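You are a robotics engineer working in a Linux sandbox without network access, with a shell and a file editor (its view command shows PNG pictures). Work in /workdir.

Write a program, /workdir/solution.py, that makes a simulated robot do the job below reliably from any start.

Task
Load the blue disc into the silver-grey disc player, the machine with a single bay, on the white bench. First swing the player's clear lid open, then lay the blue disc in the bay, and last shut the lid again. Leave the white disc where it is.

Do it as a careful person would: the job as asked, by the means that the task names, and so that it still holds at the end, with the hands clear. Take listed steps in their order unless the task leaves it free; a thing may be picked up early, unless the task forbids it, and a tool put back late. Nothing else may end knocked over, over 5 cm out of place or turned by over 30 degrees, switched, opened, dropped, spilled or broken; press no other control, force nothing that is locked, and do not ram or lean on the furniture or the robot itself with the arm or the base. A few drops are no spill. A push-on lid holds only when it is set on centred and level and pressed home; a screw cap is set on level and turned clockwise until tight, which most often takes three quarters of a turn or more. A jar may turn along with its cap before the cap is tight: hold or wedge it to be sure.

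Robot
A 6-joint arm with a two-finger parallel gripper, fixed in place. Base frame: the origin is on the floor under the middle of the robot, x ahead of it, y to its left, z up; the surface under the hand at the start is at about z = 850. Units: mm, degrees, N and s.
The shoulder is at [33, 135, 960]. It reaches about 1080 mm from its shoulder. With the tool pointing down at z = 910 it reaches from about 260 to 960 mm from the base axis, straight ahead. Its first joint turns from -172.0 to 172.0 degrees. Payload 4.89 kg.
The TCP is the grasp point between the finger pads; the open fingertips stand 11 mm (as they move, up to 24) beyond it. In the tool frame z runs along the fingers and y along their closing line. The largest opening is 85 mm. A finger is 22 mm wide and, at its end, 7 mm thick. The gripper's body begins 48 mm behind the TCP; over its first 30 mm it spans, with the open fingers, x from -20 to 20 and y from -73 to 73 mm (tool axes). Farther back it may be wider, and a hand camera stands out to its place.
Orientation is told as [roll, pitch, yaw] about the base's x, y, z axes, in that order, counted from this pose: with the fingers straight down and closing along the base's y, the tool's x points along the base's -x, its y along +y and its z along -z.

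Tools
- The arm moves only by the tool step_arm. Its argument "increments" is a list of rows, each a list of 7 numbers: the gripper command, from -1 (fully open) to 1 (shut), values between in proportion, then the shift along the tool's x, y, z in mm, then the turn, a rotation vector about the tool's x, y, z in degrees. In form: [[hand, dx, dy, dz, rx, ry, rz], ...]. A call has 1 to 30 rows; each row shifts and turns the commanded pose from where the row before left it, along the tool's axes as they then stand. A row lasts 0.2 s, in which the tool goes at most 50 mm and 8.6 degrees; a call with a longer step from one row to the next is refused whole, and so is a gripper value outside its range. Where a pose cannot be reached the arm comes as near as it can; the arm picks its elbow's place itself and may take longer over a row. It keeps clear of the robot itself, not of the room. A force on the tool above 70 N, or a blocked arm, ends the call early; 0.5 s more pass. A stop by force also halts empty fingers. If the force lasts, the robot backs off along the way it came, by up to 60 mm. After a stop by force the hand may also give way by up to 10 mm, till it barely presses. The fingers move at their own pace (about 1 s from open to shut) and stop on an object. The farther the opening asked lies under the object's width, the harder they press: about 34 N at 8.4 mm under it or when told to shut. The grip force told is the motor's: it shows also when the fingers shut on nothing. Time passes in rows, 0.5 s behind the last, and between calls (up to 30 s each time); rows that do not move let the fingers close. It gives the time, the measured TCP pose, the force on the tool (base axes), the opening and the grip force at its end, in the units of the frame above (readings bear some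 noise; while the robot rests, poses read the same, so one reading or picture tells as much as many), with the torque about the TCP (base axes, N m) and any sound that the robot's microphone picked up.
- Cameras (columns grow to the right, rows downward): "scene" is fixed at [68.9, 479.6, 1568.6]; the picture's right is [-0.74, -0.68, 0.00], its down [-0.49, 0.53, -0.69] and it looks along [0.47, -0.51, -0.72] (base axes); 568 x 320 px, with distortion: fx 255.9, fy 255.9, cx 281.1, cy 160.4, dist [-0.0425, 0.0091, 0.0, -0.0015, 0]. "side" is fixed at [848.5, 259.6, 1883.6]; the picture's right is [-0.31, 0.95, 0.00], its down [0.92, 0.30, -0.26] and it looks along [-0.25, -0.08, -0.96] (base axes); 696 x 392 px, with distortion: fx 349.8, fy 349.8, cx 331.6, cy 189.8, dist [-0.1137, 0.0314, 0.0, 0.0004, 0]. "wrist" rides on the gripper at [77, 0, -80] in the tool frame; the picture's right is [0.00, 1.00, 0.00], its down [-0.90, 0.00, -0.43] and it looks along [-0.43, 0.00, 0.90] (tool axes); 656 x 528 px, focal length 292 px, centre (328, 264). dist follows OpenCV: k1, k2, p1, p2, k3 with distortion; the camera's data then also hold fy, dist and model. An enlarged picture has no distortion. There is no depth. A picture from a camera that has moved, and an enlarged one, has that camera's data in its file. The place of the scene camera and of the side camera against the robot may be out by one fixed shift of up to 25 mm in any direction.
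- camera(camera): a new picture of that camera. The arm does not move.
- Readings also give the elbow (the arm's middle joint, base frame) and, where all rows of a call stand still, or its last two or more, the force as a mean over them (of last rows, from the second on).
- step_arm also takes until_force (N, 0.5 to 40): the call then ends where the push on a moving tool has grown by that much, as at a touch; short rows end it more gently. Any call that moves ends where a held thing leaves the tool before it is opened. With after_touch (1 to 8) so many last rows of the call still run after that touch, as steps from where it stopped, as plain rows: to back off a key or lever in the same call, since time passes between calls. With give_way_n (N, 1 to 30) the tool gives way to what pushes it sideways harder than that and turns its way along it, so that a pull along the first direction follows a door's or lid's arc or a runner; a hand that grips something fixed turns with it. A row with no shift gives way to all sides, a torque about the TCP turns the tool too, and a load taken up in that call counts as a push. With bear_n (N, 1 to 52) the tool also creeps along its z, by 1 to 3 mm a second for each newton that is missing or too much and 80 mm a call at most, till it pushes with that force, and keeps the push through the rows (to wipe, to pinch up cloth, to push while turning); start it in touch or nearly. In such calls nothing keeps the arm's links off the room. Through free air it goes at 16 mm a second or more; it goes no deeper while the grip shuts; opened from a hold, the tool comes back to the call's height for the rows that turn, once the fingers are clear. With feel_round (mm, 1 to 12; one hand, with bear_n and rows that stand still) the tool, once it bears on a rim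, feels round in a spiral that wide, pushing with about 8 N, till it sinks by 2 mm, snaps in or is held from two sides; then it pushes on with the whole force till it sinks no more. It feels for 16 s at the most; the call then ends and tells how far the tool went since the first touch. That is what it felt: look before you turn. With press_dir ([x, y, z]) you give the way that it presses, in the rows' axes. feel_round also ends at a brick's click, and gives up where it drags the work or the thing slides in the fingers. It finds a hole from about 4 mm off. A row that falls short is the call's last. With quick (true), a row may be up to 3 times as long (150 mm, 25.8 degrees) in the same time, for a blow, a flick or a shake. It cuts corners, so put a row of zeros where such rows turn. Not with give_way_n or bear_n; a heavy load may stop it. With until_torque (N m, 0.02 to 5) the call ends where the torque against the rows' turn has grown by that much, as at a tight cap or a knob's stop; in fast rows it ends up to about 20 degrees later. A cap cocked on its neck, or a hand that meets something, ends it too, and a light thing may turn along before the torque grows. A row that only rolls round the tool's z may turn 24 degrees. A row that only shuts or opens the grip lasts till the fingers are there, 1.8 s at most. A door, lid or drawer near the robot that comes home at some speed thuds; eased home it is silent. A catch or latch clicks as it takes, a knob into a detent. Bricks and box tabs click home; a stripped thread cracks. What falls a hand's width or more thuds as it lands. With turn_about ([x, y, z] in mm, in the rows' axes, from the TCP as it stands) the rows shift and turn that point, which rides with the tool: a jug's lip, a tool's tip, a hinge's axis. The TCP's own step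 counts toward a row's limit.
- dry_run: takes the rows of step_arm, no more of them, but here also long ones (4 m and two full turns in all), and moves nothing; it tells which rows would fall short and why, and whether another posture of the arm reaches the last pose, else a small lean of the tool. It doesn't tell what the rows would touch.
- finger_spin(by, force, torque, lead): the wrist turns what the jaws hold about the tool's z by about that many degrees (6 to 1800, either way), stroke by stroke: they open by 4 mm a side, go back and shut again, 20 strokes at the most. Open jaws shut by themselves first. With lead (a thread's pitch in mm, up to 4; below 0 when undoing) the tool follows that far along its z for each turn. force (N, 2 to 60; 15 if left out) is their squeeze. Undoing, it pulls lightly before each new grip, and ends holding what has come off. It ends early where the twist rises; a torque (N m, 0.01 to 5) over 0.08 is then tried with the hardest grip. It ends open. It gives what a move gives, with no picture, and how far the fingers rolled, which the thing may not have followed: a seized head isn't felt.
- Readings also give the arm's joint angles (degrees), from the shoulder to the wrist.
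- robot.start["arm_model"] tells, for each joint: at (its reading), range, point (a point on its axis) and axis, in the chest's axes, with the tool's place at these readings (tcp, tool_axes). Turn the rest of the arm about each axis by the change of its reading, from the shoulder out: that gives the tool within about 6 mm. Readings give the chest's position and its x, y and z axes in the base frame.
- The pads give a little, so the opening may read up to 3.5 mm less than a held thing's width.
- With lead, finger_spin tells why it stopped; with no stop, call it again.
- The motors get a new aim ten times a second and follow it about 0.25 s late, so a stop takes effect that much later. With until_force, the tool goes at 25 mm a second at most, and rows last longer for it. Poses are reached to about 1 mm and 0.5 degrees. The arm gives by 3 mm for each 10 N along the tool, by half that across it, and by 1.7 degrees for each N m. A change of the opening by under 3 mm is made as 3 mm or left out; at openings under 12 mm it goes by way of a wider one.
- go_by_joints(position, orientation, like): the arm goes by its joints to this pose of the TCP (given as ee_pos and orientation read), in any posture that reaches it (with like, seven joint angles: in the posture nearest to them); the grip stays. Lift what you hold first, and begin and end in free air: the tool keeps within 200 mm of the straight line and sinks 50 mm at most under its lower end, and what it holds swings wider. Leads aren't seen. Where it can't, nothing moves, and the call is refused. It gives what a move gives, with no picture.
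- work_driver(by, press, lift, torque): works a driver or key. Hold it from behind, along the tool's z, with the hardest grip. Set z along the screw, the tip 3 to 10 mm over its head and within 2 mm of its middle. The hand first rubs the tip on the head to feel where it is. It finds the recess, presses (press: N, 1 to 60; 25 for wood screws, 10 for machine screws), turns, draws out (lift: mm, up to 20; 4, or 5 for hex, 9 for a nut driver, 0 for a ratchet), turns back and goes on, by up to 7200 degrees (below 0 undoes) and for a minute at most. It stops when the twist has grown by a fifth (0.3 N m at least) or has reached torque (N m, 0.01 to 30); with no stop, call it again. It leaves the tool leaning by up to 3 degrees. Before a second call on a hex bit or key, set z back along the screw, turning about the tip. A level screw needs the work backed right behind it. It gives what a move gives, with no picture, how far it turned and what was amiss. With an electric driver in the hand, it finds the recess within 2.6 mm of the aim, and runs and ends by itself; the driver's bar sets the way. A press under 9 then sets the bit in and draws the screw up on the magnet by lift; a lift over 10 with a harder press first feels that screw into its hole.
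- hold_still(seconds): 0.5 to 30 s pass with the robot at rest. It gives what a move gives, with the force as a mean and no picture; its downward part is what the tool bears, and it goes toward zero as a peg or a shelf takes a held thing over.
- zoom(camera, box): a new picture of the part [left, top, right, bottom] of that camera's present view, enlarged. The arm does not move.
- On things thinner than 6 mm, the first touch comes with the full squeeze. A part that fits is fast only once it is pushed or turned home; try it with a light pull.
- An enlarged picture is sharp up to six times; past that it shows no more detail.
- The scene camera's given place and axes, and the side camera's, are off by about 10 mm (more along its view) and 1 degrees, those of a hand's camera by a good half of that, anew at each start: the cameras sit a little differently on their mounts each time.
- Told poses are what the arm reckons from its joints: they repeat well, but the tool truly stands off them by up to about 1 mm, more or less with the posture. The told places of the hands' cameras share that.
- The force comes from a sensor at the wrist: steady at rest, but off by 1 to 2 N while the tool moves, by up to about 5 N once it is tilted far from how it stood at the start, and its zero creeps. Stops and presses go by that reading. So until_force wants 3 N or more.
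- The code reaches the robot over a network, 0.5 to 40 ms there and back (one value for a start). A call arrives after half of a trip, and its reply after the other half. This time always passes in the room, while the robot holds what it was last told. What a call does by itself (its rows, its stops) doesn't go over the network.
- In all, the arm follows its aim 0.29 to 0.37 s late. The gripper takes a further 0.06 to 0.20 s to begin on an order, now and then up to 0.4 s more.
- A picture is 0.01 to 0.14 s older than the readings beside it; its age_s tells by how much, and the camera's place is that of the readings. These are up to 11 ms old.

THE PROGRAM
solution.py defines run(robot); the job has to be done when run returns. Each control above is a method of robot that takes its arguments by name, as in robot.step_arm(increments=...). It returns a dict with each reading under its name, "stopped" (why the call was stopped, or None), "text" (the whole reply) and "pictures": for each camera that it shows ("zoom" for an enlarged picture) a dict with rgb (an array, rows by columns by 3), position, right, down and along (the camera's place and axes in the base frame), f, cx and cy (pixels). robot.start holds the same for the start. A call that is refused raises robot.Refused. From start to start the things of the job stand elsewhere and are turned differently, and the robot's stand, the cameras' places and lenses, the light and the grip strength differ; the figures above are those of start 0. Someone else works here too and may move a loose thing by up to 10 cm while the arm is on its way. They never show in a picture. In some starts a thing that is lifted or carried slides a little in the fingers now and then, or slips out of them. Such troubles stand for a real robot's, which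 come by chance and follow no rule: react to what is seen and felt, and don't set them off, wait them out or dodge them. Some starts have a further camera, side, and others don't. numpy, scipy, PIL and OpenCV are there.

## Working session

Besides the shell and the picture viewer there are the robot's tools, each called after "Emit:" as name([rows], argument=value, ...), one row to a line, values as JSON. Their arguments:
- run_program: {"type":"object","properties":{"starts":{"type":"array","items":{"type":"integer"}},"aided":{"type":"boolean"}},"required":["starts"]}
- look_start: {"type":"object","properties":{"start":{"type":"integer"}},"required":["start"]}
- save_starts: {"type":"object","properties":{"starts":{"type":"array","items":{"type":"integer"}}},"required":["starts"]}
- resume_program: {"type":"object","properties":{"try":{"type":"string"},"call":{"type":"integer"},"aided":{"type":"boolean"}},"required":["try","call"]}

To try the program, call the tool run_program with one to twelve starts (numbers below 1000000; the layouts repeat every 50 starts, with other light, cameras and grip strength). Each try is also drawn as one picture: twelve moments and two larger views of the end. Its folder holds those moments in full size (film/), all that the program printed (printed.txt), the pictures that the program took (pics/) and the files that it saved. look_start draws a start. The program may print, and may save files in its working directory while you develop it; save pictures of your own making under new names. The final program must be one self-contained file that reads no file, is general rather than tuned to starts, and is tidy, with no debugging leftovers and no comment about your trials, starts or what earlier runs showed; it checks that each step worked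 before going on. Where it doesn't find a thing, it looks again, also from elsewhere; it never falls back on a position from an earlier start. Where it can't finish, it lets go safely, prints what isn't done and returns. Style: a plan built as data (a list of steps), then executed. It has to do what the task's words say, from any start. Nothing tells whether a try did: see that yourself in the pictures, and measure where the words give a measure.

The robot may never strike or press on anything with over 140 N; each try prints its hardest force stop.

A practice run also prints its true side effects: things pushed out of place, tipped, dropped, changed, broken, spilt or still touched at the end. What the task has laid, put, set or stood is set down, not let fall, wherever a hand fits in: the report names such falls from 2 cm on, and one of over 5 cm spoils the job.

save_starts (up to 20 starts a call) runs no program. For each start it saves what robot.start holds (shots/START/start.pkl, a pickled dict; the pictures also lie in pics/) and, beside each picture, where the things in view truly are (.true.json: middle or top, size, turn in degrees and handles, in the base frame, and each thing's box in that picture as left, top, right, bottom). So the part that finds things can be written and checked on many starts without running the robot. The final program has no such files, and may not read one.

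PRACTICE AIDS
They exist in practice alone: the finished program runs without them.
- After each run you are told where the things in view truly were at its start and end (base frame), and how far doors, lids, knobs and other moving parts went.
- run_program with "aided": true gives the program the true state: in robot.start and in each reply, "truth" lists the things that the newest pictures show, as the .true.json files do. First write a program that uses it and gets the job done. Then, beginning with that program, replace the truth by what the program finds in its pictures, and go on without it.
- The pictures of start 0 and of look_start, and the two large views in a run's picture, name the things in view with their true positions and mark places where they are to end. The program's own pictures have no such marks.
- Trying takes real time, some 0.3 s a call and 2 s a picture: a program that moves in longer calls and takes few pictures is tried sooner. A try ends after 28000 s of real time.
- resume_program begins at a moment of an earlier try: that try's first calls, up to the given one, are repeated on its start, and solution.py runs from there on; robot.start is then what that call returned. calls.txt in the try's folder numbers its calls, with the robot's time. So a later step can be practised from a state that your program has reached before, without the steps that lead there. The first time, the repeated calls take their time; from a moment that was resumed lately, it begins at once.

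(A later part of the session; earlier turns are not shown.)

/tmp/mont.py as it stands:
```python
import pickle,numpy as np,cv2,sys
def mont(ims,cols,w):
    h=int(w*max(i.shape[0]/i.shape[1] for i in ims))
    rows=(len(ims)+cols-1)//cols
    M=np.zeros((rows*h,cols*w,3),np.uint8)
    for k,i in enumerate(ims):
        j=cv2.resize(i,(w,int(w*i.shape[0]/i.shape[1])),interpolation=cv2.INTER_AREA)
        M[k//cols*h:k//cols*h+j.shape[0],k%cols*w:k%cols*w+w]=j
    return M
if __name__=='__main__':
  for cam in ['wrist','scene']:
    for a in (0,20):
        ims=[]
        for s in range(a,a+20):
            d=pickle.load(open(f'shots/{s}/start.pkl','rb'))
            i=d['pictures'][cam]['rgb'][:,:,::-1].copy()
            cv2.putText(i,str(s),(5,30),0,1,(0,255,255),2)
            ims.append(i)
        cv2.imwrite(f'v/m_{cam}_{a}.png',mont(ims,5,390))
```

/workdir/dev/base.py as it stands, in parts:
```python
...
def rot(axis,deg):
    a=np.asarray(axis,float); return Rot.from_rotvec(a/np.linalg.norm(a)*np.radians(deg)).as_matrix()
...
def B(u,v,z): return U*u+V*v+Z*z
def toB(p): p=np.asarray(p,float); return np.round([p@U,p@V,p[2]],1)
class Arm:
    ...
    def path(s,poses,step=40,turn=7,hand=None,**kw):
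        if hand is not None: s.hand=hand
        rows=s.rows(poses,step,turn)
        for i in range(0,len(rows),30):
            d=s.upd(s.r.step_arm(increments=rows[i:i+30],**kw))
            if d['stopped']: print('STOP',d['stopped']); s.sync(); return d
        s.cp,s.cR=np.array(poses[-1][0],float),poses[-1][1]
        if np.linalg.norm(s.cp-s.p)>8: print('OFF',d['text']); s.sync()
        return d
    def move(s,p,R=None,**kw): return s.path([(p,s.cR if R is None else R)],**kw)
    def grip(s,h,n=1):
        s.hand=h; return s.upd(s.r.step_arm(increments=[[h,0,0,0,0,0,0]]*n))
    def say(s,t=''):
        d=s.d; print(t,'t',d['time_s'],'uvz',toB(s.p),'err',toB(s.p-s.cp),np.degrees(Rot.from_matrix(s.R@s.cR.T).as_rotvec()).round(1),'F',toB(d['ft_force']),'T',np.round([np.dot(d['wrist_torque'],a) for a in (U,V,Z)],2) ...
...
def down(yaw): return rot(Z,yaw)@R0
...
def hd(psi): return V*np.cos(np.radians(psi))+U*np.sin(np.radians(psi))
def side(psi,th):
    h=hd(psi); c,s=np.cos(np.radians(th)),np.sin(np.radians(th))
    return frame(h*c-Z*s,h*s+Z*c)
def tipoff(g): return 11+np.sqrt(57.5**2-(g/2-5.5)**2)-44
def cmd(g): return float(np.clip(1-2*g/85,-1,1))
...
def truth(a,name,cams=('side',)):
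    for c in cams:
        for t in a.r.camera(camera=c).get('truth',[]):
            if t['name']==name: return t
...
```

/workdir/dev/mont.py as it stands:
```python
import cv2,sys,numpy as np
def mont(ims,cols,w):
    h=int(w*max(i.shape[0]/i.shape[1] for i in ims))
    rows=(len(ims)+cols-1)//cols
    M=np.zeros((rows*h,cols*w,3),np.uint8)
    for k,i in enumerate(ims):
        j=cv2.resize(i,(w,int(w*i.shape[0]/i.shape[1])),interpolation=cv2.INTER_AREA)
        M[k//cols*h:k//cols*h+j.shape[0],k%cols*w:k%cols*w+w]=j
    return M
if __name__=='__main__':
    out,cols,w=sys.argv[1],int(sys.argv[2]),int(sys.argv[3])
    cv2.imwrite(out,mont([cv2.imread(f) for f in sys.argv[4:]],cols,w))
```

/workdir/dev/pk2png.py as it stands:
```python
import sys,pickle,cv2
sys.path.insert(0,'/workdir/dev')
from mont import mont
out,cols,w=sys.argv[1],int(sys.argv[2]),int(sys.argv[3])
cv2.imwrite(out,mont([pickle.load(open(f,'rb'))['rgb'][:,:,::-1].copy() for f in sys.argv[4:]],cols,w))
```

View /workdir/v/a.png

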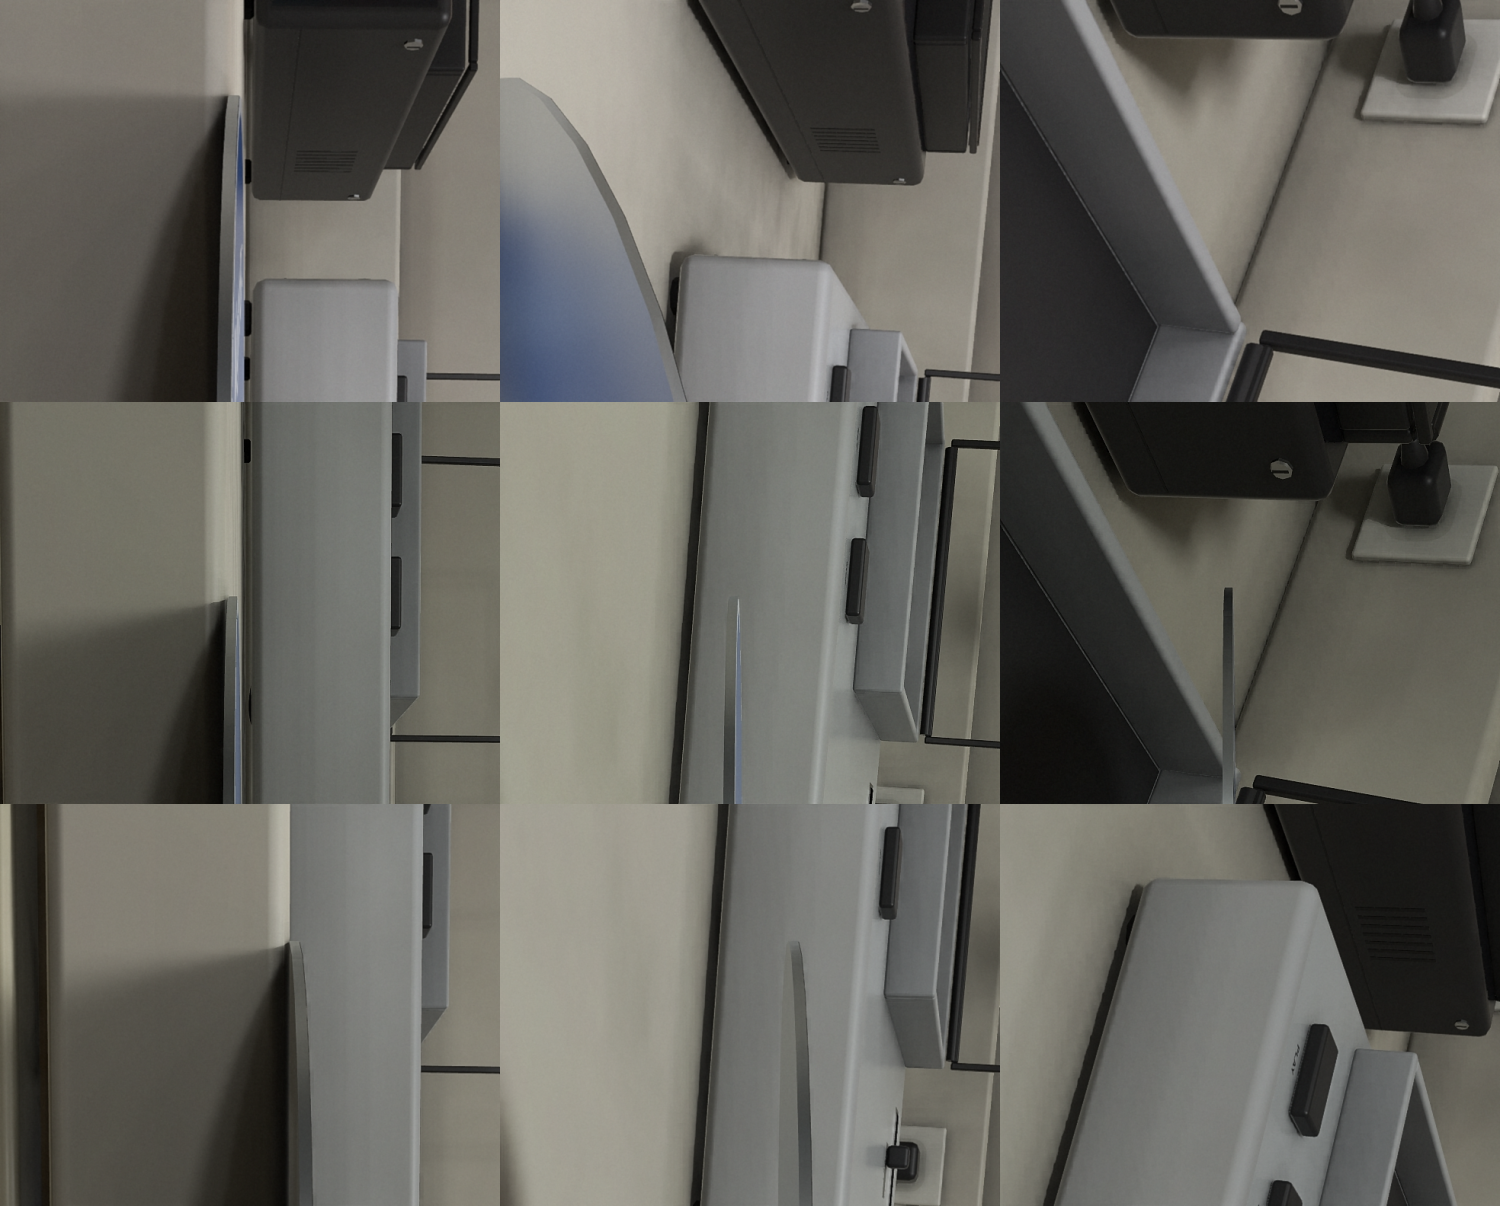

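View /workdir/runs/012_start4/film.png

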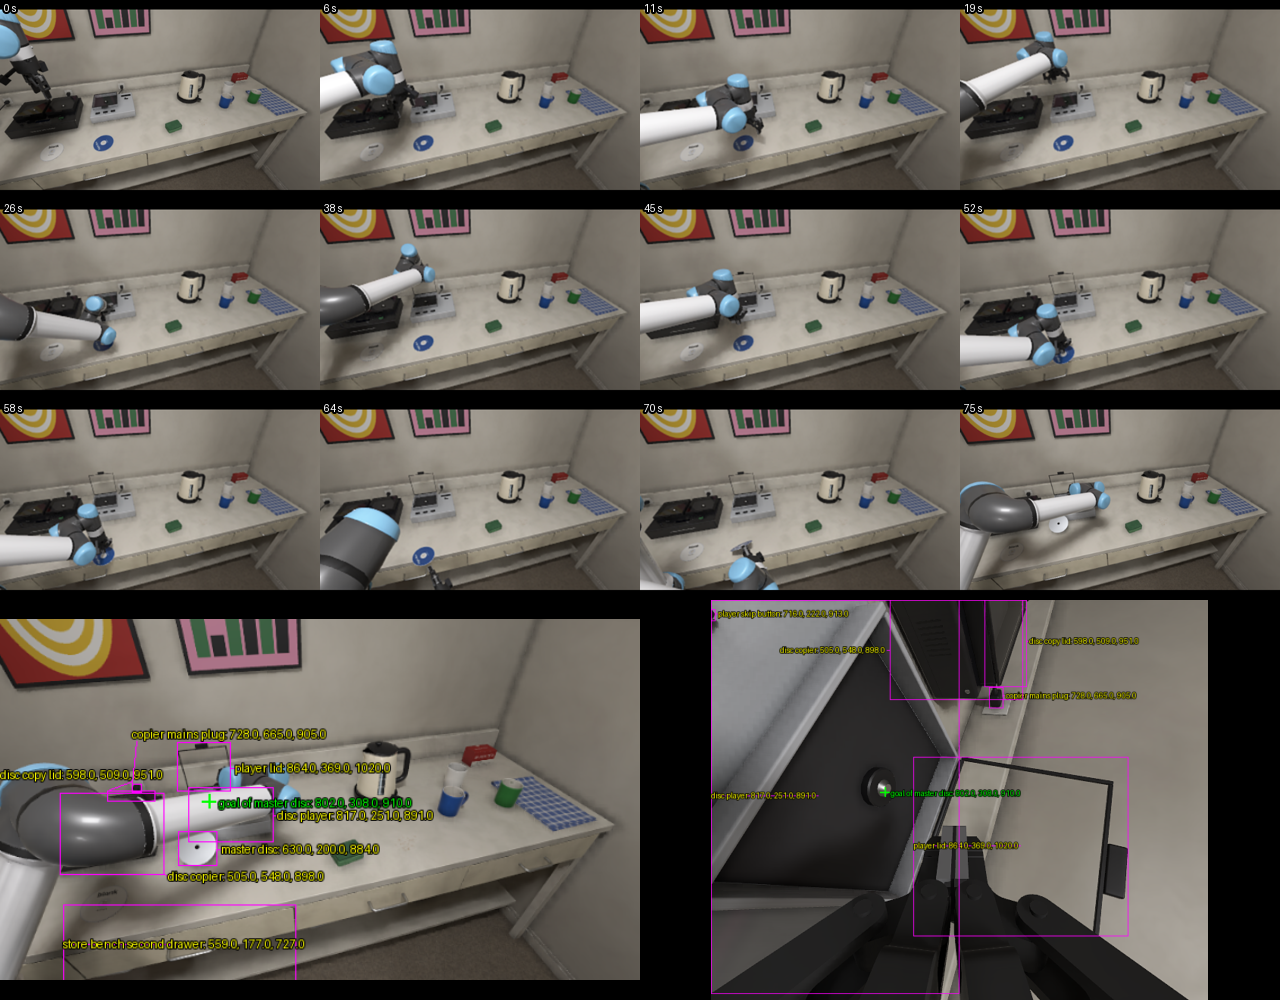

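```bash
cd /workdir && python3 dev/pk2png.py v/a.png 3 620 runs/012_start5/{survey,cal0,cal1,look0,look1,disc2,loose,look3,look4}.pkl
```

```text
(no output)
```

View /workdir/v/a.png

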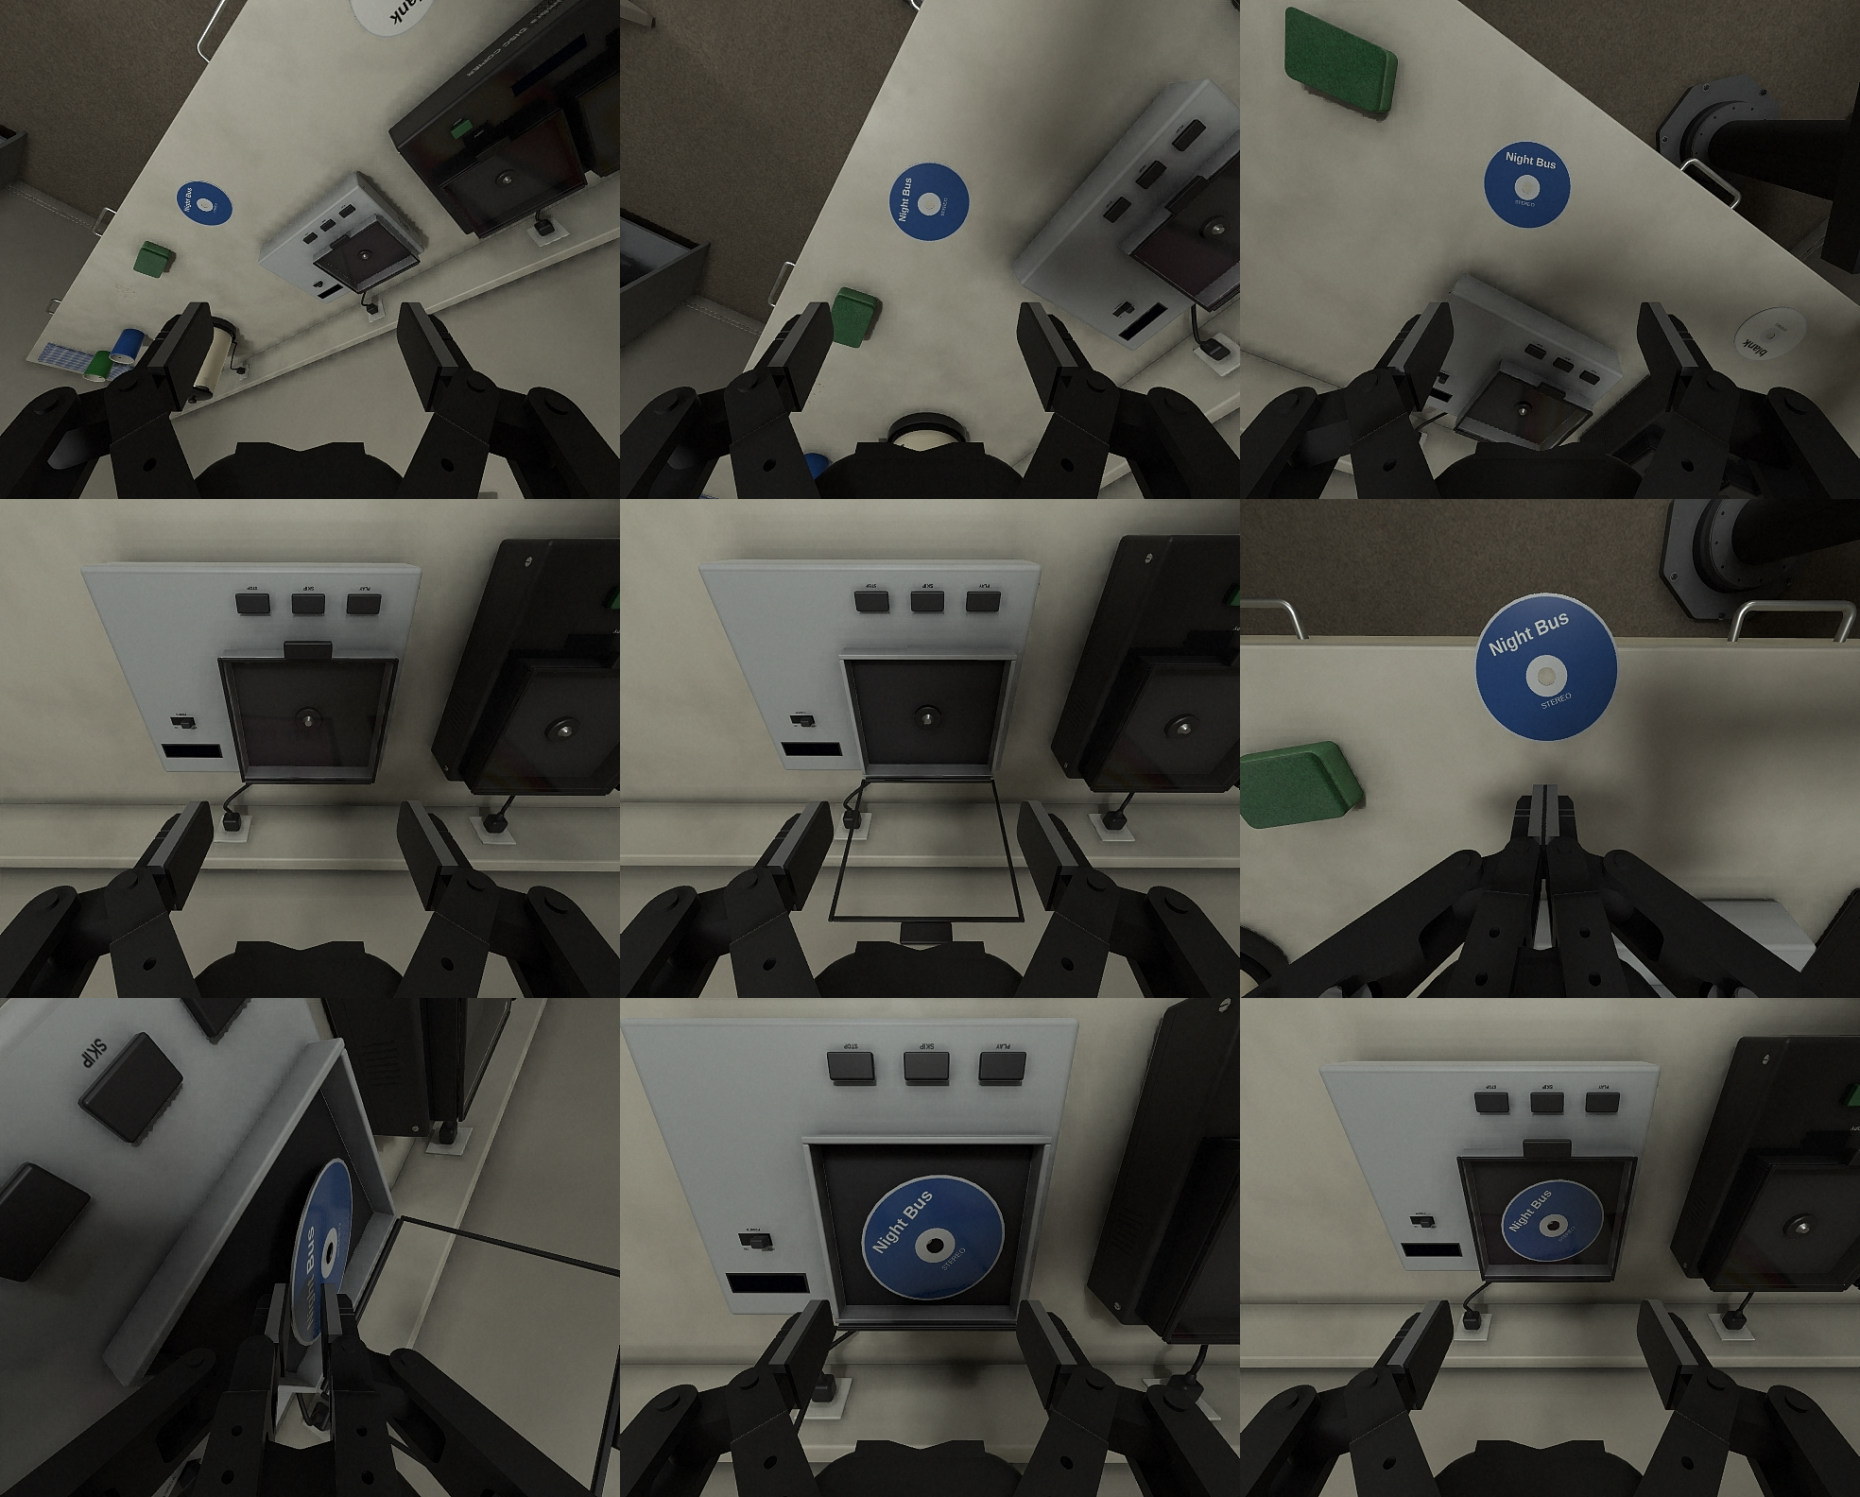

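```bash
cd /workdir && cat > dev/e3.py <<'E'
def shot(a,name,box=None):
    d=a.r.zoom(camera='wrist',box=box) if box else a.r.camera(camera='wrist')
    p=dict(d['pictures']['zoom' if box else 'wrist']); p['truth']=d.get('truth'); p['tp']=a.p; p['tR']=a.R; p['gap']=a.d['finger_gap']
    pickle.dump(p,open(name+'.pkl','wb'))
    return {t['name']:t for t in (d.get('truth') or [])}
def tr(a,name,key='centre'):
    t=truth(a,name,('wrist','side','scene')); return np.array(t[key]) if t else None
def lidpose(bay,ang,r=165,n=1,back=0):
    hinge=bay+V*79.2+Z*25
    tip=hinge+rot(U,-ang)@(-V*r+Z*n)
    R=rot(U,50-8*ang/100)@down(45)
    return tip-R[:,2]*(tipoff(43)+back),R
def run(robot):
    a=Arm(robot)
    T={t['name']:t for t in robot.start['truth']}
    bay=np.array(T['player bay']['top']); d0=np.array(T['master disc']['centre'])
    rng=np.random.default_rng(int(d0[0]*10))
    a.move([430,80,1280],rot([0,1,0],-20)@down(0)); shot(a,'survey')
    az=np.degrees(np.arctan2(d0[1],d0[0])); rad=np.array([d0[0],d0[1],0]); rad/=np.linalg.norm(rad); lat=np.cross(Z,rad)
    for k,(yaw,h,r,l) in enumerate([(0,300,-30,0),(90,280,-30,0),(90,150,0,0),(0,150,0,90),(0,150,0,-90),(-90,150,0,0),(-90,280,-30,0)]):
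        a.move(d0+Z*h+rad*r+lat*l,down(az+yaw),turn=8.5,step=48); T=shot(a,f'cal{k}')
    a.move(bay-V*70+Z*210,rot(U,12)@down(45),turn=8.5,step=48); shot(a,'look0')
    a.path([lidpose(bay+Z*60,0,back=40),lidpose(bay,0,back=30)],hand=cmd(64))
    a.move(*lidpose(bay,0),step=8,until_force=6)
    a.grip(cmd(39),3)
    a.path([lidpose(bay,x) for x in np.linspace(0,97,25)[1:]],until_force=15)
    a.grip(cmd(64),2)
    a.move(*lidpose(bay,97,back=70))
    a.move(bay-V*70+Z*210,rot(U,12)@down(45),hand=-1); shot(a,'look1')
    EDGE=bay@V-438.5
    d=tr(a,'master disc'); print('moved',toB(d-d0))
    a.move(d+V*20+Z*300,rot(U,-15)@down(45)); shot(a,'edge')
    ustar=np.clip(d@U,max(330,bay@U-130),min(620,bay@U+220))
    for k in range(8):
        a.move(d+V*70+Z*160,rot(U,-6)@down(45),hand=1); T=shot(a,f'disc{k}')
        d=np.array(T['master disc']['centre']) if 'master disc' in T else tr(a,'master disc')
        print('   disc',toB(d),'e',round(d@V-EDGE,1))
        if abs(d@U-ustar)>25: goal=B(ustar,d@V,851)
        elif d@V-EDGE>20: goal=B(d@U,EDGE+15,851)
        else: break
        p=d+V*25
        a.move(p+Z*(24+8))
        a.move(p+Z*(24-6),step=2,until_force=4)
        a.path([(a.cp-Z*3.3,a.cR),(a.cp-Z*3.3+(goal-d),a.cR)],step=6)
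        a.move(a.cp+Z*20); d=goal
    psi=-22; h=hd(psi); reach=55
    tcp=d-h*reach-Z*0.4
    a.path([(tcp+Z*190-h*30,side(psi,80)),(tcp+Z*100-h*55,side(psi,30)),(tcp-h*55,side(psi,0))],hand=cmd(25),turn=8.5)
    a.move(tcp,step=8,until_force=4); a.say('in')
    a.grip(1,2)
    def inhand(t):
        c=tr(a,'master disc'); print(t,'INHAND',None if c is None else (a.R.T@(c-a.p)).round(1),a.d['finger_gap'],a.d['stopped'],a.d['time_s'])
        return c
    inhand('grip'); shot(a,'held0',[262,120,394,226])
    def held(far,psi,th):
        R=side(psi,th); return far-R[:,2]*(reach+60),R
    far0=d+h*60+Z*10
    stage=bay-V*214+U*20+hd(-47)*53; stage[2]=861
    PS=-47; TH=28
    off=rng.uniform(-9,9,2); print('off',off.round(1))
    h=hd(PS); far=bay+h*57+Z*1+h*off[0]+np.cross(h,Z)*off[1]
    a.path([held(far0,psi,3),held(far0,psi,TH),held(stage,PS,TH)],step=30,turn=6); inhand('stage'); shot(a,'held1',[262,120,394,226])
    if a.d['finger_gap']>0.6:
        a.path([held(stage+Z*84,PS,TH),held(far+Z*34,PS,TH),held(far+Z*10,PS,TH)],step=30,turn=6); c=inhand('over'); shot(a,'held2',[262,120,394,226])
    if a.d['finger_gap']<0.6:
        a.move(a.cp+Z*80); a.move(bay-V*130+Z*230,down(45),hand=-1); shot(a,'lost')
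        t=truth(a,'master disc',('wrist','side','scene'))
        print('LOST',toB(np.array(t['centre'])-bay),t); return
    def pose(al,th,g,depth):
        rim=far-h*120*np.cos(np.radians(al))+Z*120*np.sin(np.radians(al))
        R=side(PS,th); return rim+R[:,2]*(depth-tipoff(g))+R[:,1]*g/2,R
    def rel(s=''):
        t=truth(a,'master disc',('wrist','side','scene')); d=np.array(t['centre'])-bay
        print('     ',s,'disc along %.1f across %.1f z %.1f tilt %s'%(d@h,d@np.cross(h,Z),d[2],t['tilt']),'F',toB(a.d['ft_force']))
        return d,t['tilt']
    D=60+24.2-reach
    a.path([pose(TH,TH,0,D)],step=5,until_force=4); inhand('down')
    a.path([pose(TH,TH,13,D)],hand=cmd(15)); a.grip(a.hand,2); rel('loose')
    a.path([pose(24,40,15,D-4)],step=5,turn=3,until_force=4); shot(a,'loose'); rel('low1')
    a.path([pose(24,40,20,D-4)],hand=cmd(22)); a.grip(a.hand,2)
    a.path([pose(19,45,22,D-10),pose(13,50,22,D-12)],step=3,turn=3,until_force=4); rel('low2')
    a.path([(a.cp-a.cR[:,2]*22-h*2,a.cR)],step=3); 
    a.move(a.cp-a.cR[:,2]*50,step=20)
    for k in range(4):
        a.move(bay-V*10+Z*130,down(45),hand=cmd(24)); shot(a,f'bay{k}'); o,tilt=rel('look')
        if tilt<2 and np.hypot(*o[:2])<2: break
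        o[2]=0
        a.move(bay+o+Z*(24+24))
        a.move(bay+o+Z*(24+4),step=2,until_force=4); a.say('touch'); rel()
        a.path([(a.cp-Z*1.5,a.cR),(a.cp-Z*1.5-o,a.cR)],step=2); a.say('drag'); rel()
        a.move(a.cp+Z*20)
    a.path([(bay-V*70+Z*230,rot(U,20)@down(45)),lidpose(bay,97,back=50)],hand=cmd(64))
    a.move(*lidpose(bay,97),step=8,until_force=6)
    a.grip(cmd(39),3)
    a.path([lidpose(bay,x) for x in np.r_[np.linspace(97,5,24)[1:],3,1.5,0,-1]],until_force=12); a.say('shut')
    a.grip(cmd(64),2)
    a.move(*lidpose(bay,0,back=70))
    a.move(bay-V*70+Z*210,rot(U,12)@down(45),hand=-1); shot(a,'look4')
E
sed -i "s/if d\['stopped'\]: print('STOP',d\['stopped'\]); s.sync(); return d/if d['stopped']: print('STOP',d['stopped'][:50]); s.sync(); return d/" dev/base.py
cat dev/base.py dev/e3.py > solution.py
```

```text
(no output)
```

Emit:
run_program(starts=[4,5,6,7], aided=true)

```text
start 4: the program ran to its end; ended at 117 s after 82 calls; force stops 0; side effects: none; picture: runs/013_start4/film.png
truly, at the start (base frame, mm): player lid middle [799.0, 305.0, 936.0], turned to -0.0 degrees (shut 0.0, open 100.0); master disc middle [558.0, 89.0, 851.0], turned 67.0 degrees; player bay top [802.0, 308.0, 910.0], turned -45.0 degrees; copier start button middle [520.0, 407.0, 928.0], slid to -0.0 (shut 0.0, open 3.0); blank disc middle [364.0, 294.0, 851.0], turned -45.0 degrees; player play button middle [681.0, 257.0, 913.0], slid to -0.0 (shut 0.0, open 3.0); player skip button middle [716.0, 222.0, 913.0], slid to -0.0 (shut 0.0, open 3.0)
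truly, at the end (base frame, mm): player lid middle [799.0, 305.0, 936.0], turned to -0.0 degrees (shut 0.0, open 100.0); master disc middle [802.0, 308.0, 919.0], turned 92.0 degrees; player bay top [802.0, 308.0, 910.0], turned -45.0 degrees; player skip button middle [716.0, 222.0, 913.0], slid to -0.0 (shut 0.0, open 3.0); player play button middle [681.0, 257.0, 913.0], slid to -0.0 (shut 0.0, open 3.0); player stop button middle [752.0, 186.0, 913.0], slid to -0.0 (shut 0.0, open 3.0); disc player middle [817.0, 251.0, 891.0], turned -45.0 degrees; player power switch middle [907.0, 210.0, 916.0], slid to 0.0 (shut 0.0, open 14.0); player mains cord middle [946.0, 356.0, 876.0]; copier start button middle [520.0, 407.0, 928.0], slid to -0.0 (shut 0.0, open 3.0); disc copy lid middle [598.0, 509.0, 951.0], turned to -0.0 degrees (shut 0.0, open 100.0); player mains plug middle [1033.0, 361.0, 905.0], turned -45.0 degrees; disc copier middle [505.0, 548.0, 898.0], turned -45.0 degrees; store bench second drawer middle [559.0, 177.0, 727.0], slid to 0.0 (shut 0.0, open 360.0)
truly, parts that move: player lid turns from 0 (shut) to 100 (open) degrees: -0 at the start, -0 to 95.5 on the way, -0 at the end; copier start button slides from 0 (shut) to 3 (open) mm: -0 at the start, -0 to -0 on the way, -0 at the end; player play button slides from 0 (shut) to 3 (open) mm: -0 at the start, -0 to -0 on the way, -0 at the end; player skip button slides from 0 (shut) to 3 (open) mm: -0 at the start, -0 to -0 on the way, -0 at the end; player stop button slides from 0 (shut) to 3 (open) mm: -0 at the start, -0 to -0 on the way, -0 at the end; store bench second drawer slides from 0 (shut) to 360 (open) mm: 0 at the start, 0 to 0 on the way, 0 at the end; player power switch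 slides from 0 (shut) to 14 (open) mm: 0 at the start, 0 to 0 on the way, 0 at the end; disc copy lid turns from 0 (shut) to 100 (open) degrees: -0 at the start, -0 to -0 on the way, -0 at the end
moved [0. 0. 0.]
   disc [331.6 457.5 851. ] e 111.1
STOP stopped in row 6: the force on the tool changed by
   disc [333.  364.2 851. ] e 17.8
in t 62.6 uvz [353.8 313.7 850. ] err [ 0.1  0.6 -0.6] [0.1 0.1 0.1] F [-0.5 -2.2  2.9] T [-0.34 -0.08 -0.18] gap 24.7 gf 0.1 J [-57, 33, 0, 124, 67, 34, -90] []
grip INHAND [ 0.1  0.3 54.5] 1.3 None 64.2
off [5.6 5.5]
stage INHAND [-0.  -0.1 57. ] 1.3 None 67.9
over INHAND [ 0.1  0.6 57.2] 1.3 None 71.0
down INHAND [ 0.5 -0.2 57. ] 1.3 None 72.0
      loose disc along 11.8 across 5.4 z 28.0 tilt 27 F [-0.6 -2.1  2.6]
      low1 disc along 9.8 across 5.3 z 25.0 tilt 24 F [-0.1 -2.   2. ]
      low2 disc along 7.8 across 5.3 z 13.0 tilt 12 F [ 0.1 -0.8  1.6]
      look disc along 7.8 across 5.3 z 11.0 tilt 10 F [-0.4  1.1  0.4]
STOP stopped in row 8: the force on the tool changed by
touch t 89.9 uvz [346.6 794.2 946.7] err [0. 0. 0.] [0. 0. 0.] F [-0.8  0.8  1.2] T [-0.09 -0.12  0.01] gap 24.7 gf 0.1 J [13, 47, 0, 51, 98, 90, -31] []
       disc along 7.8 across 5.3 z 13.0 tilt 0 F [-0.8  0.8  1.2]
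drag t 91.8 uvz [348.4 785.1 945. ] err [-0.4  0.1 -0.2] [0. 0. 0.] F [-0.9  1.2 -0.4] T [-0.17 -0.11 -0.02] gap 24.7 gf 0.2 J [13, 46, 0, 53, 99, 90, -32] []
       disc along 0.0 across 0.0 z 9.0 tilt 0 F [-0.9  1.2 -0.4]
      look disc along 0.0 across 0.0 z 9.0 tilt 0 F [-0.7  0.7 -0.3]
shut t 112.2 uvz [349.5 680.4 947.7] err [ 0.1 -1.7  0.3] [ 0.2 -0.4 -0.2] F [ 4.3 -3.3  3.1] T [-0.16  0.25 -0.03] gap 43.9 gf 19.9 J [-3, 27, 0, 112, 178, 55, -35] [('heard', 'click')]

start 5: the program ran to its end; ended at 114 s after 73 calls; force stops 0; side effects: none; picture: runs/013_start5/film.png
truly, at the start (base frame, mm): player lid middle [764.0, 199.0, 936.0], turned to -0.0 degrees (shut 0.0, open 100.0); master disc middle [677.0, -148.0, 851.0], turned 157.0 degrees; player bay top [767.0, 202.0, 910.0], turned -45.0 degrees; player play button middle [646.0, 151.0, 913.0], slid to -0.0 (shut 0.0, open 3.0); player skip button middle [681.0, 116.0, 913.0], slid to -0.0 (shut 0.0, open 3.0); player stop button middle [716.0, 80.0, 913.0], slid to -0.0 (shut 0.0, open 3.0)
truly, at the end (base frame, mm): player lid middle [764.0, 199.0, 936.0], turned to -0.0 degrees (shut 0.0, open 100.0); master disc middle [767.0, 203.0, 919.0], turned -176.0 degrees; player bay top [767.0, 202.0, 910.0], turned -45.0 degrees; player skip button middle [681.0, 116.0, 913.0], slid to -0.0 (shut 0.0, open 3.0); player play button middle [646.0, 151.0, 913.0], slid to -0.0 (shut 0.0, open 3.0); player stop button middle [716.0, 80.0, 913.0], slid to -0.0 (shut 0.0, open 3.0); disc player middle [781.0, 145.0, 891.0], turned -45.0 degrees; player power switch middle [872.0, 104.0, 916.0], slid to 0.0 (shut 0.0, open 14.0); player mains cord middle [910.0,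 250.0, 876.0]; copier start button middle [484.0, 301.0, 928.0], slid to -0.0 (shut 0.0, open 3.0); disc copy lid middle [562.0, 403.0, 951.0], turned to -0.0 degrees (shut 0.0, open 100.0); player mains plug middle [997.0, 255.0, 905.0], turned -45.0 degrees; disc copier middle [470.0, 442.0, 898.0], turned -45.0 degrees; store bench second drawer middle [523.0, 71.0, 727.0], slid to 0.0 (shut 0.0, open 360.0)
truly, parts that move: player lid turns from 0 (shut) to 100 (open) degrees: -0 at the start, -0 to 95.6 on the way, -0 at the end; player play button slides from 0 (shut) to 3 (open) mm: -0 at the start, -0 to -0 on the way, -0 at the end; player skip button slides from 0 (shut) to 3 (open) mm: -0 at the start, -0 to -0 on the way, -0 at the end; player stop button slides from 0 (shut) to 3 (open) mm: -0 at the start, -0 to -0 on the way, -0 at the end; copier start button slides from 0 (shut) to 3 (open) mm: -0 at the start, -0 to -0 on the way, -0 at the end; player power switch slides from 0 (shut) to 14 (open) mm: 0 at the start, 0 to 0 on the way, 0 at the end; store bench second drawer slides from 0 (shut) to 360 (open) mm: 0 at the start, 0 to 0 on the way, 0 at the end; store bench third drawer slides from 0 (shut) to 360 (open) mm: 0 at the start, 0 to 0 on the way, 0 at the end
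moved [0. 0. 0.]
   disc [583.4 374.1 851. ] e 127.4
STOP stopped in row 6: the force on the tool changed by
   disc [586.2 266.6 851. ] e 19.9
in t 67.5 uvz [607.5 215.7 850.6] err [0.7 0.2 0. ] [0.1 0.2 0. ] F [2.9 1.5 1.9] T [-0.22 -0.02  0.63] gap 24.8 gf 0.0 J [-61, 54, 0, 76, 40, 38, -89] []
grip INHAND [ 0.7  0.4 55.2] 1.2 None 68.9
off [-7.7  1.6]
stage INHAND [ 1.2  0.4 55.5] 1.2 None 72.5
over INHAND [ 1.1  0.3 61.4] 1.2 None 75.6
down INHAND [ 1.1  0.7 61.2] 1.2 None 76.6
      loose disc along 2.0 across 0.1 z 28.0 tilt 27 F [1.6 0.1 1.7]
      low1 disc along 0.0 across 0.0 z 24.0 tilt 23 F [ 0.8 -0.1  2. ]
      low2 disc along -3.0 across 0.9 z 14.0 tilt 9 F [ 1.  -0.1  2. ]
      look disc along 1.0 across 0.0 z 9.0 tilt 0 F [-0.1  0.5 -0.3]
shut t 109.3 uvz [399.4 580.7 948. ] err [-0.1 -1.7  0.6] [-0.1  0.1 -0.1] F [ 2.7 -3.4  4. ] T [-0.02  0.33 -0.03] gap 44.0 gf 19.3 J [-15, 20, 0, 120, 171, 48, -49] [('heard', 'click')]

start 6: the program ran to its end; ended at 117 s after 82 calls; force stops 0; side effects: none; picture: runs/013_start6/film.png
truly, at the start (base frame, mm): player lid middle [799.0, 234.0, 936.0], turned to -0.0 degrees (shut 0.0, open 100.0); master disc middle [705.0, -164.0, 851.0], turned 131.0 degrees; player bay top [802.0, 237.0, 910.0], turned -45.0 degrees
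truly, at the end (base frame, mm): player lid middle [799.0, 234.0, 936.0], turned to -0.0 degrees (shut 0.0, open 100.0); master disc middle [802.0, 237.0, 919.0], turned 156.0 degrees; player bay top [802.0, 237.0, 910.0], turned -45.0 degrees; player skip button middle [716.0, 151.0, 913.0], slid to -0.0 (shut 0.0, open 3.0); player play button middle [681.0, 186.0, 913.0], slid to -0.0 (shut 0.0, open 3.0); player stop button middle [752.0, 116.0, 913.0], slid to -0.0 (shut 0.0, open 3.0); disc player middle [817.0, 181.0, 891.0], turned -45.0 degrees; player power switch middle [907.0, 140.0, 916.0], slid to 0.0 (shut 0.0, open 14.0); player mains cord middle [946.0, 286.0, 876.0]; copier start button middle [520.0, 336.0, 928.0], slid to -0.0 (shut 0.0, open 3.0); disc copy lid middle [598.0, 438.0, 951.0], turned to -0.0 degrees (shut 0.0, open 100.0); player mains plug middle [1033.0, 291.0, 905.0], turned -45.0 degrees; disc copier middle [505.0, 477.0, 898.0], turned -45.0 degrees; store bench second drawer middle [559.0, 106.0, 727.0], slid to 0.0 (shut 0.0, open 360.0)
truly, parts that move: player lid turns from 0 (shut) to 100 (open) degrees: -0 at the start, -0 to 96.1 on the way, -0 at the end; copier start button slides from 0 (shut) to 3 (open) mm: -0 at the start, -0 to -0 on the way, -0 at the end; player stop button slides from 0 (shut) to 3 (open) mm: -0 at the start, -0 to -0 on the way, -0 at the end; player skip button slides from 0 (shut) to 3 (open) mm: -0 at the start, -0 to -0 on the way, -0 at the end; player play button slides from 0 (shut) to 3 (open) mm: -0 at the start, -0 to -0 on the way, -0 at the end; player power switch slides from 0 (shut) to 14 (open) mm: 0 at the start, 0 to 0 on the way, 0 at the end; store bench second drawer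 slides from 0 (shut) to 360 (open) mm: 0 at the start, 0 to 0 on the way, 0 at the end; store bench third drawer slides from 0 (shut) to 360 (open) mm: 0 at the start, 0 to 0 on the way, 0 at the end
moved [0. 0. 0.]
   disc [614.5 382.5 851. ] e 86.4
STOP stopped in row 6: the force on the tool changed by
   disc [616.6 315.4 851. ] e 19.2
in t 62.9 uvz [637.1 264.6 849.8] err [-0.1  0.2 -0.8] [ 0.1 -0.1 -0.3] F [-1.9 -1.5 -0.7] T [ 0.09  0.05 -0.44] gap 24.7 gf 0.1 J [-56, 57, 0, 69, 37, 33, -90] []
grip INHAND [ 0.   0.6 54.8] 1.3 None 64.5
off [ 2.3 -5.7]
stage INHAND [ 0.3  0.2 54.2] 1.3 None 68.3
over INHAND [ 0.9  0.7 54.1] 1.3 None 71.4
down INHAND [ 0.2  0.7 54.7] 1.3 None 72.5
      loose disc along 5.2 across -5.8 z 29.0 tilt 29 F [-1.6 -0.9 -0.7]
      low1 disc along 3.2 across -5.9 z 26.0 tilt 25 F [-1.3 -0.3 -0.2]
      low2 disc along 1.2 across -6.0 z 15.0 tilt 14 F [-1.  -0.3  0.2]
      look disc along -0.9 across -3.0 z 11.0 tilt 10 F [0.3 0.  0.6]
STOP stopped in row 8: the force on the tool changed by
touch t 90.1 uvz [398.2 731.9 946.6] err [0. 0. 0.] [0. 0. 0.] F [0.2 0.4 1.3] T [-0.01  0.01 -0.01] gap 24.7 gf 0.3 J [7, 41, 0, 61, 103, 89, -37] []
       disc along -0.9 across -3.0 z 13.0 tilt 0 F [0.2 0.4 1.3]
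drag t 91.4 uvz [399.4 734.4 945.5] err [-0.2 -0.4  0.4] [0. 0. 0.] F [0.  0.1 0.7] T [-0.02  0.01 -0.01] gap 24.7 gf 0.1 J [7, 42, 0, 61, 103, 89, -37] []
       disc along 0.0 across 0.0 z 9.0 tilt 0 F [0.  0.1 0.7]
      look disc along 0.0 across 0.0 z 9.0 tilt 0 F [0.  0.3 0.5]
shut t 111.9 uvz [400.1 629.7 948.3] err [ 0.6 -2.1  0.9] [-0.1  0.  -0.1] F [ 1.5 -6.6  0.9] T [ 0.15 -0.16 -0.19] gap 43.9 gf 25.2 J [-11, 25, 0, 113, 172, 50, -43] [('heard', 'click')]

start 7: the program ran to its end; ended at 119 s after 82 calls; force stops 0; side effects: none; picture: runs/013_start7/film.png
truly, at the start (base frame, mm): player lid middle [799.0, 234.0, 936.0], turned to -0.0 degrees (shut 0.0, open 100.0); master disc middle [554.0, 45.0, 851.0], turned -9.0 degrees; player bay top [802.0, 237.0, 910.0], turned -45.0 degrees
truly, at the end (base frame, mm): player lid middle [799.0, 234.0, 936.0], turned to -0.0 degrees (shut 0.0, open 100.0); master disc middle [803.0, 237.0, 919.0], turned 17.0 degrees; player bay top [802.0, 237.0, 910.0], turned -45.0 degrees; player skip button middle [716.0, 151.0, 913.0], slid to -0.0 (shut 0.0, open 3.0); player play button middle [681.0, 186.0, 913.0], slid to -0.0 (shut 0.0, open 3.0); player stop button middle [752.0, 116.0, 913.0], slid to -0.0 (shut 0.0, open 3.0); disc player middle [817.0, 181.0, 891.0], turned -45.0 degrees; player power switch middle [907.0, 140.0, 916.0], slid to 0.0 (shut 0.0, open 14.0); player mains cord middle [946.0, 286.0, 876.0]; copier start button middle [520.0, 336.0, 928.0], slid to -0.0 (shut 0.0, open 3.0); disc copy lid middle [598.0, 438.0, 951.0], turned to -0.0 degrees (shut 0.0, open 100.0); player mains plug middle [1033.0, 291.0, 905.0], turned -45.0 degrees; disc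 copier middle [505.0, 477.0, 898.0], turned -45.0 degrees; store bench second drawer middle [559.0, 106.0, 727.0], slid to 0.0 (shut 0.0, open 360.0)
truly, parts that move: player lid turns from 0 (shut) to 100 (open) degrees: -0 at the start, -0 to 95.3 on the way, -0 at the end; copier start button slides from 0 (shut) to 3 (open) mm: -0 at the start, -0 to -0 on the way, -0 at the end; player play button slides from 0 (shut) to 3 (open) mm: -0 at the start, -0 to -0 on the way, -0 at the end; player skip button slides from 0 (shut) to 3 (open) mm: -0 at the start, -0 to -0 on the way, -0 at the end; player stop button slides from 0 (shut) to 3 (open) mm: -0 at the start, -0 to -0 on the way, -0 at the end; store bench second drawer slides from 0 (shut) to 360 (open) mm: 0 at the start, 0 to 0 on the way, 0 at the end; disc copy lid turns from 0 (shut) to 100 (open) degrees: -0 at the start, -0 to -0 on the way, -0 at the end; player power switch slides from 0 (shut) to 14 (open) mm: 0 at the start, 0 to 0 on the way, 0 at the end
moved [0. 0. 0.]
   disc [359.9 423.6 851. ] e 127.4
STOP stopped in row 6: the force on the tool changed by
   disc [360.6 315.4 851. ] e 19.2
in t 64.5 uvz [380.  263.9 850.9] err [-1.2 -0.5  0.3] [-0.2 -0.  -0.1] F [0.5 4.  1.2] T [-0.18  0.08  0.19] gap 24.8 gf 0.0 J [-63, 34, 0, 120, 65, 40, -89] []
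grip INHAND [-1.3 -0.  54.9] 1.1 None 66.0
off [5.6 0.3]
stage INHAND [-2.   0.5 54.9] 1.1 None 69.5
over INHAND [-1.1  0.8 55.2] 1.1 None 72.6
down INHAND [-1.4  0.7 55.4] 1.1 None 73.7
      loose disc along 11.0 across 0.4 z 28.0 tilt 28 F [ 1.5  2.8 -0.6]
      low1 disc along 10.0 across 0.3 z 25.0 tilt 25 F [ 0.4  2.8 -0.1]
      low2 disc along 7.0 across 1.2 z 14.0 tilt 13 F [0.4 2.  0.4]
      look disc along 7.0 across 0.2 z 11.0 tilt 10 F [0.2 0.2 0.4]
STOP stopped in row 8: the force on the tool changed by
touch t 91.7 uvz [393.4 739.2 945.5] err [0. 0. 0.] [0. 0. 0.] F [-0.  -0.1  1. ] T [ 0.03 -0.    0.01] gap 24.8 gf 0.1 J [8, 42, 0, 60, 102, 90, -36] []
       disc along 7.0 across 0.2 z 13.0 tilt 0 F [-0.  -0.1  1. ]
drag t 93.3 uvz [397.7 734.7 943.2] err [-0.7  0.4 -0.8] [ 0.1  0.  -0.1] F [0.  0.3 0.3] T [-0.06 -0.01  0.  ] gap 24.8 gf 0.0 J [7, 42, 0, 60, 102, 90, -37] []
       disc along -0.0 across 1.0 z 9.0 tilt 0 F [0.  0.3 0.3]
      look disc along -0.0 across 1.0 z 9.0 tilt 0 F [-0.4  0.2  0.7]
shut t 114.6 uvz [399.8 630.7 947.6] err [ 0.3 -1.1  0.2] [-0.1 -0.  -0.5] F [ 4.1 -0.8  1. ] T [-0.22 -0.22 -0.23] gap 43.9 gf 15.9 J [-10, 25, 0, 113, 173, 50, -43] [('heard', 'click')]
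```

```bash
cd /workdir && ls runs/013_start4/pics | head -8; cat runs/013_start4/pics/$(ls runs/013_start4/pics | grep json | head -1); echo; python3 - <<'E'
import pickle
p=pickle.load(open('runs/013_start4/look1.pkl','rb'))
print({k:v for k,v in p.items() if k not in('rgb','truth')})
for t in p['truth']: print(t)
s=pickle.load(open('shots/4/start.pkl','rb')); print(s.keys())
E
python3 dev/pk2png.py v/a.png 3 620 runs/013_start4/{edge,disc0,disc1,bay0,bay1,look0}.pkl runs/013_start7/{edge,disc1,look1}.pkl
```

```text
000_scene.json
000_scene.png
000_side.json
000_side.png
000_wrist.json
000_wrist.png
002_wrist.json
002_wrist.png
{"position": [248.0, -483.9, 1573.7], "right": [0.4996, -0.8663, 0.0], "down": [-0.514, -0.2965, -0.8049], "along": [0.6973, 0.4021, -0.5934], "f": 259.6, "cx": 281.1, "cy": 160.4, "fy": 259.7, "dist": [-0.0425, 0.0091, 0.0, -0.0015, 0], "model": "radial", "age_s": 0.025}
{'position': array([ 686.9,  192.4, 1182.4]), 'right': array([-0.7072,  0.707 , -0.0049]), 'down': array([0.5573, 0.5617, 0.6115]), 'along': array([ 0.4351,  0.4297, -0.7913]), 'f': 291.5, 'cx': 328.0, 'cy': 264.0, 'age_s': 0.038, 'tp': array([ 752.1,  258.6, 1120.9]), 'tR': array([[-0.68993009, -0.70781483,  0.15163982],
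       [-0.69234262,  0.70638979,  0.14722491],
       [-0.2113248 , -0.00341182, -0.97740994]]), 'gap': 85.3}
{'name': 'player lid', 'centre': [864.0, 369.0, 1020.0], 'handles': [[870.0, 375.0, 1104.0]], 'moves': 'turns', 'axis': [-0.71, 0.71, 0.0], 'pivot': [859.0, 365.0, 935.0], 'now': 94.4, 'shut_open': [0.0, 100.0]}
{'name': 'master disc', 'centre': [558.0, 89.0, 851.0], 'size': [120.0, 120.0, 1.0], 'yaw': 67.0, 'tilt': 0, 'foot_top_z': [850.0, 851.0]}
{'name': 'player bay', 'top': [802.0, 308.0, 910.0], 'size': [160.0, 150.0], 'yaw': -45.0}
{'name': 'player skip button', 'centre': [716.0, 222.0, 913.0], 'handles': [[716.0, 222.0, 916.0]], 'moves': 'slides', 'axis': [0.0, 0.0, -1.0], 'now': -0.0, 'shut_open': [0.0, 3.0]}
{'name': 'player play button', 'centre': [681.0, 257.0, 913.0], 'handles': [[681.0, 257.0, 916.0]], 'moves': 'slides', 'axis': [0.0, 0.0, -1.0], 'now': -0.0, 'shut_open': [0.0, 3.0]}
{'name': 'player stop button', 'centre': [752.0, 186.0, 913.0], 'handles': [[752.0, 186.0, 916.0]], 'moves': 'slides', 'axis': [0.0, 0.0, -1.0], 'now': -0.0, 'shut_open': [0.0, 3.0]}
{'name': 'disc player', 'centre': [817.0, 251.0, 891.0], 'size': [300.0, 240.0, 82.0], 'yaw': -45.0, 'tilt': 0, 'foot_top_z': [850.0, 932.0]}
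{'name': 'player power switch', 'centre': [907.0, 210.0, 916.0], 'handles': [[907.0, 210.0, 918.0]], 'moves': 'slides', 'axis': [0.71, -0.71, 0.0], 'now': 0.0, 'shut_open': [0.0, 14.0]}
{'name': 'player mains cord', 'centre': [946.0, 356.0, 876.0], 'corners': [[1015.0, 344.0, 905.0], [883.0, 386.0, 871.0], [871.0, 369.0, 870.0], [1003.0, 328.0, 907.0]], 'top_z': 908.0}
{'name': 'copier start button', 'centre': [520.0, 407.0, 928.0], 'handles': [[520.0, 407.0, 931.0]], 'moves': 'slides', 'axis': [0.0, 0.0, -1.0], 'now': -0.0, 'shut_open': [0.0, 3.0]}
{'name': 'disc copy lid', 'centre': [598.0, 509.0, 951.0], 'handles': [[538.0, 449.0, 952.0]], 'moves': 'turns', 'axis': [-0.71, 0.71, 0.0], 'pivot': [657.0, 569.0, 950.0], 'now': -0.0, 'shut_open': [0.0, 100.0]}
{'name': 'player mains plug', 'centre': [1033.0, 361.0, 905.0], 'size': [26.0, 22.0, 28.0], 'yaw': -45.0, 'tilt': 90, 'foot_top_z': [894.0, 916.0]}
{'name': 'store bench second drawer', 'centre': [559.0, 177.0, 727.0], 'handles': [[411.0, 29.0, 750.0]], 'moves': 'slides', 'axis': [-0.71, -0.71, 0.0], 'now': 0.0, 'shut_open': [0.0, 360.0]}
{'name': 'disc copier', 'centre': [505.0, 548.0, 898.0], 'size': [390.0, 260.0, 97.0], 'yaw': -45.0, 'tilt': 0, 'foot_top_z': [850.0, 947.0]}
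dict_keys(['stopped', 'text', 'time_s', 'ee_pos', 'orientation', 'ft_force', 'wrist_torque', 'finger_gap', 'grip_force', 'joint angles', 'elbow', 'chest position', 'chest axes', 'pictures', 'arm_model'])
```

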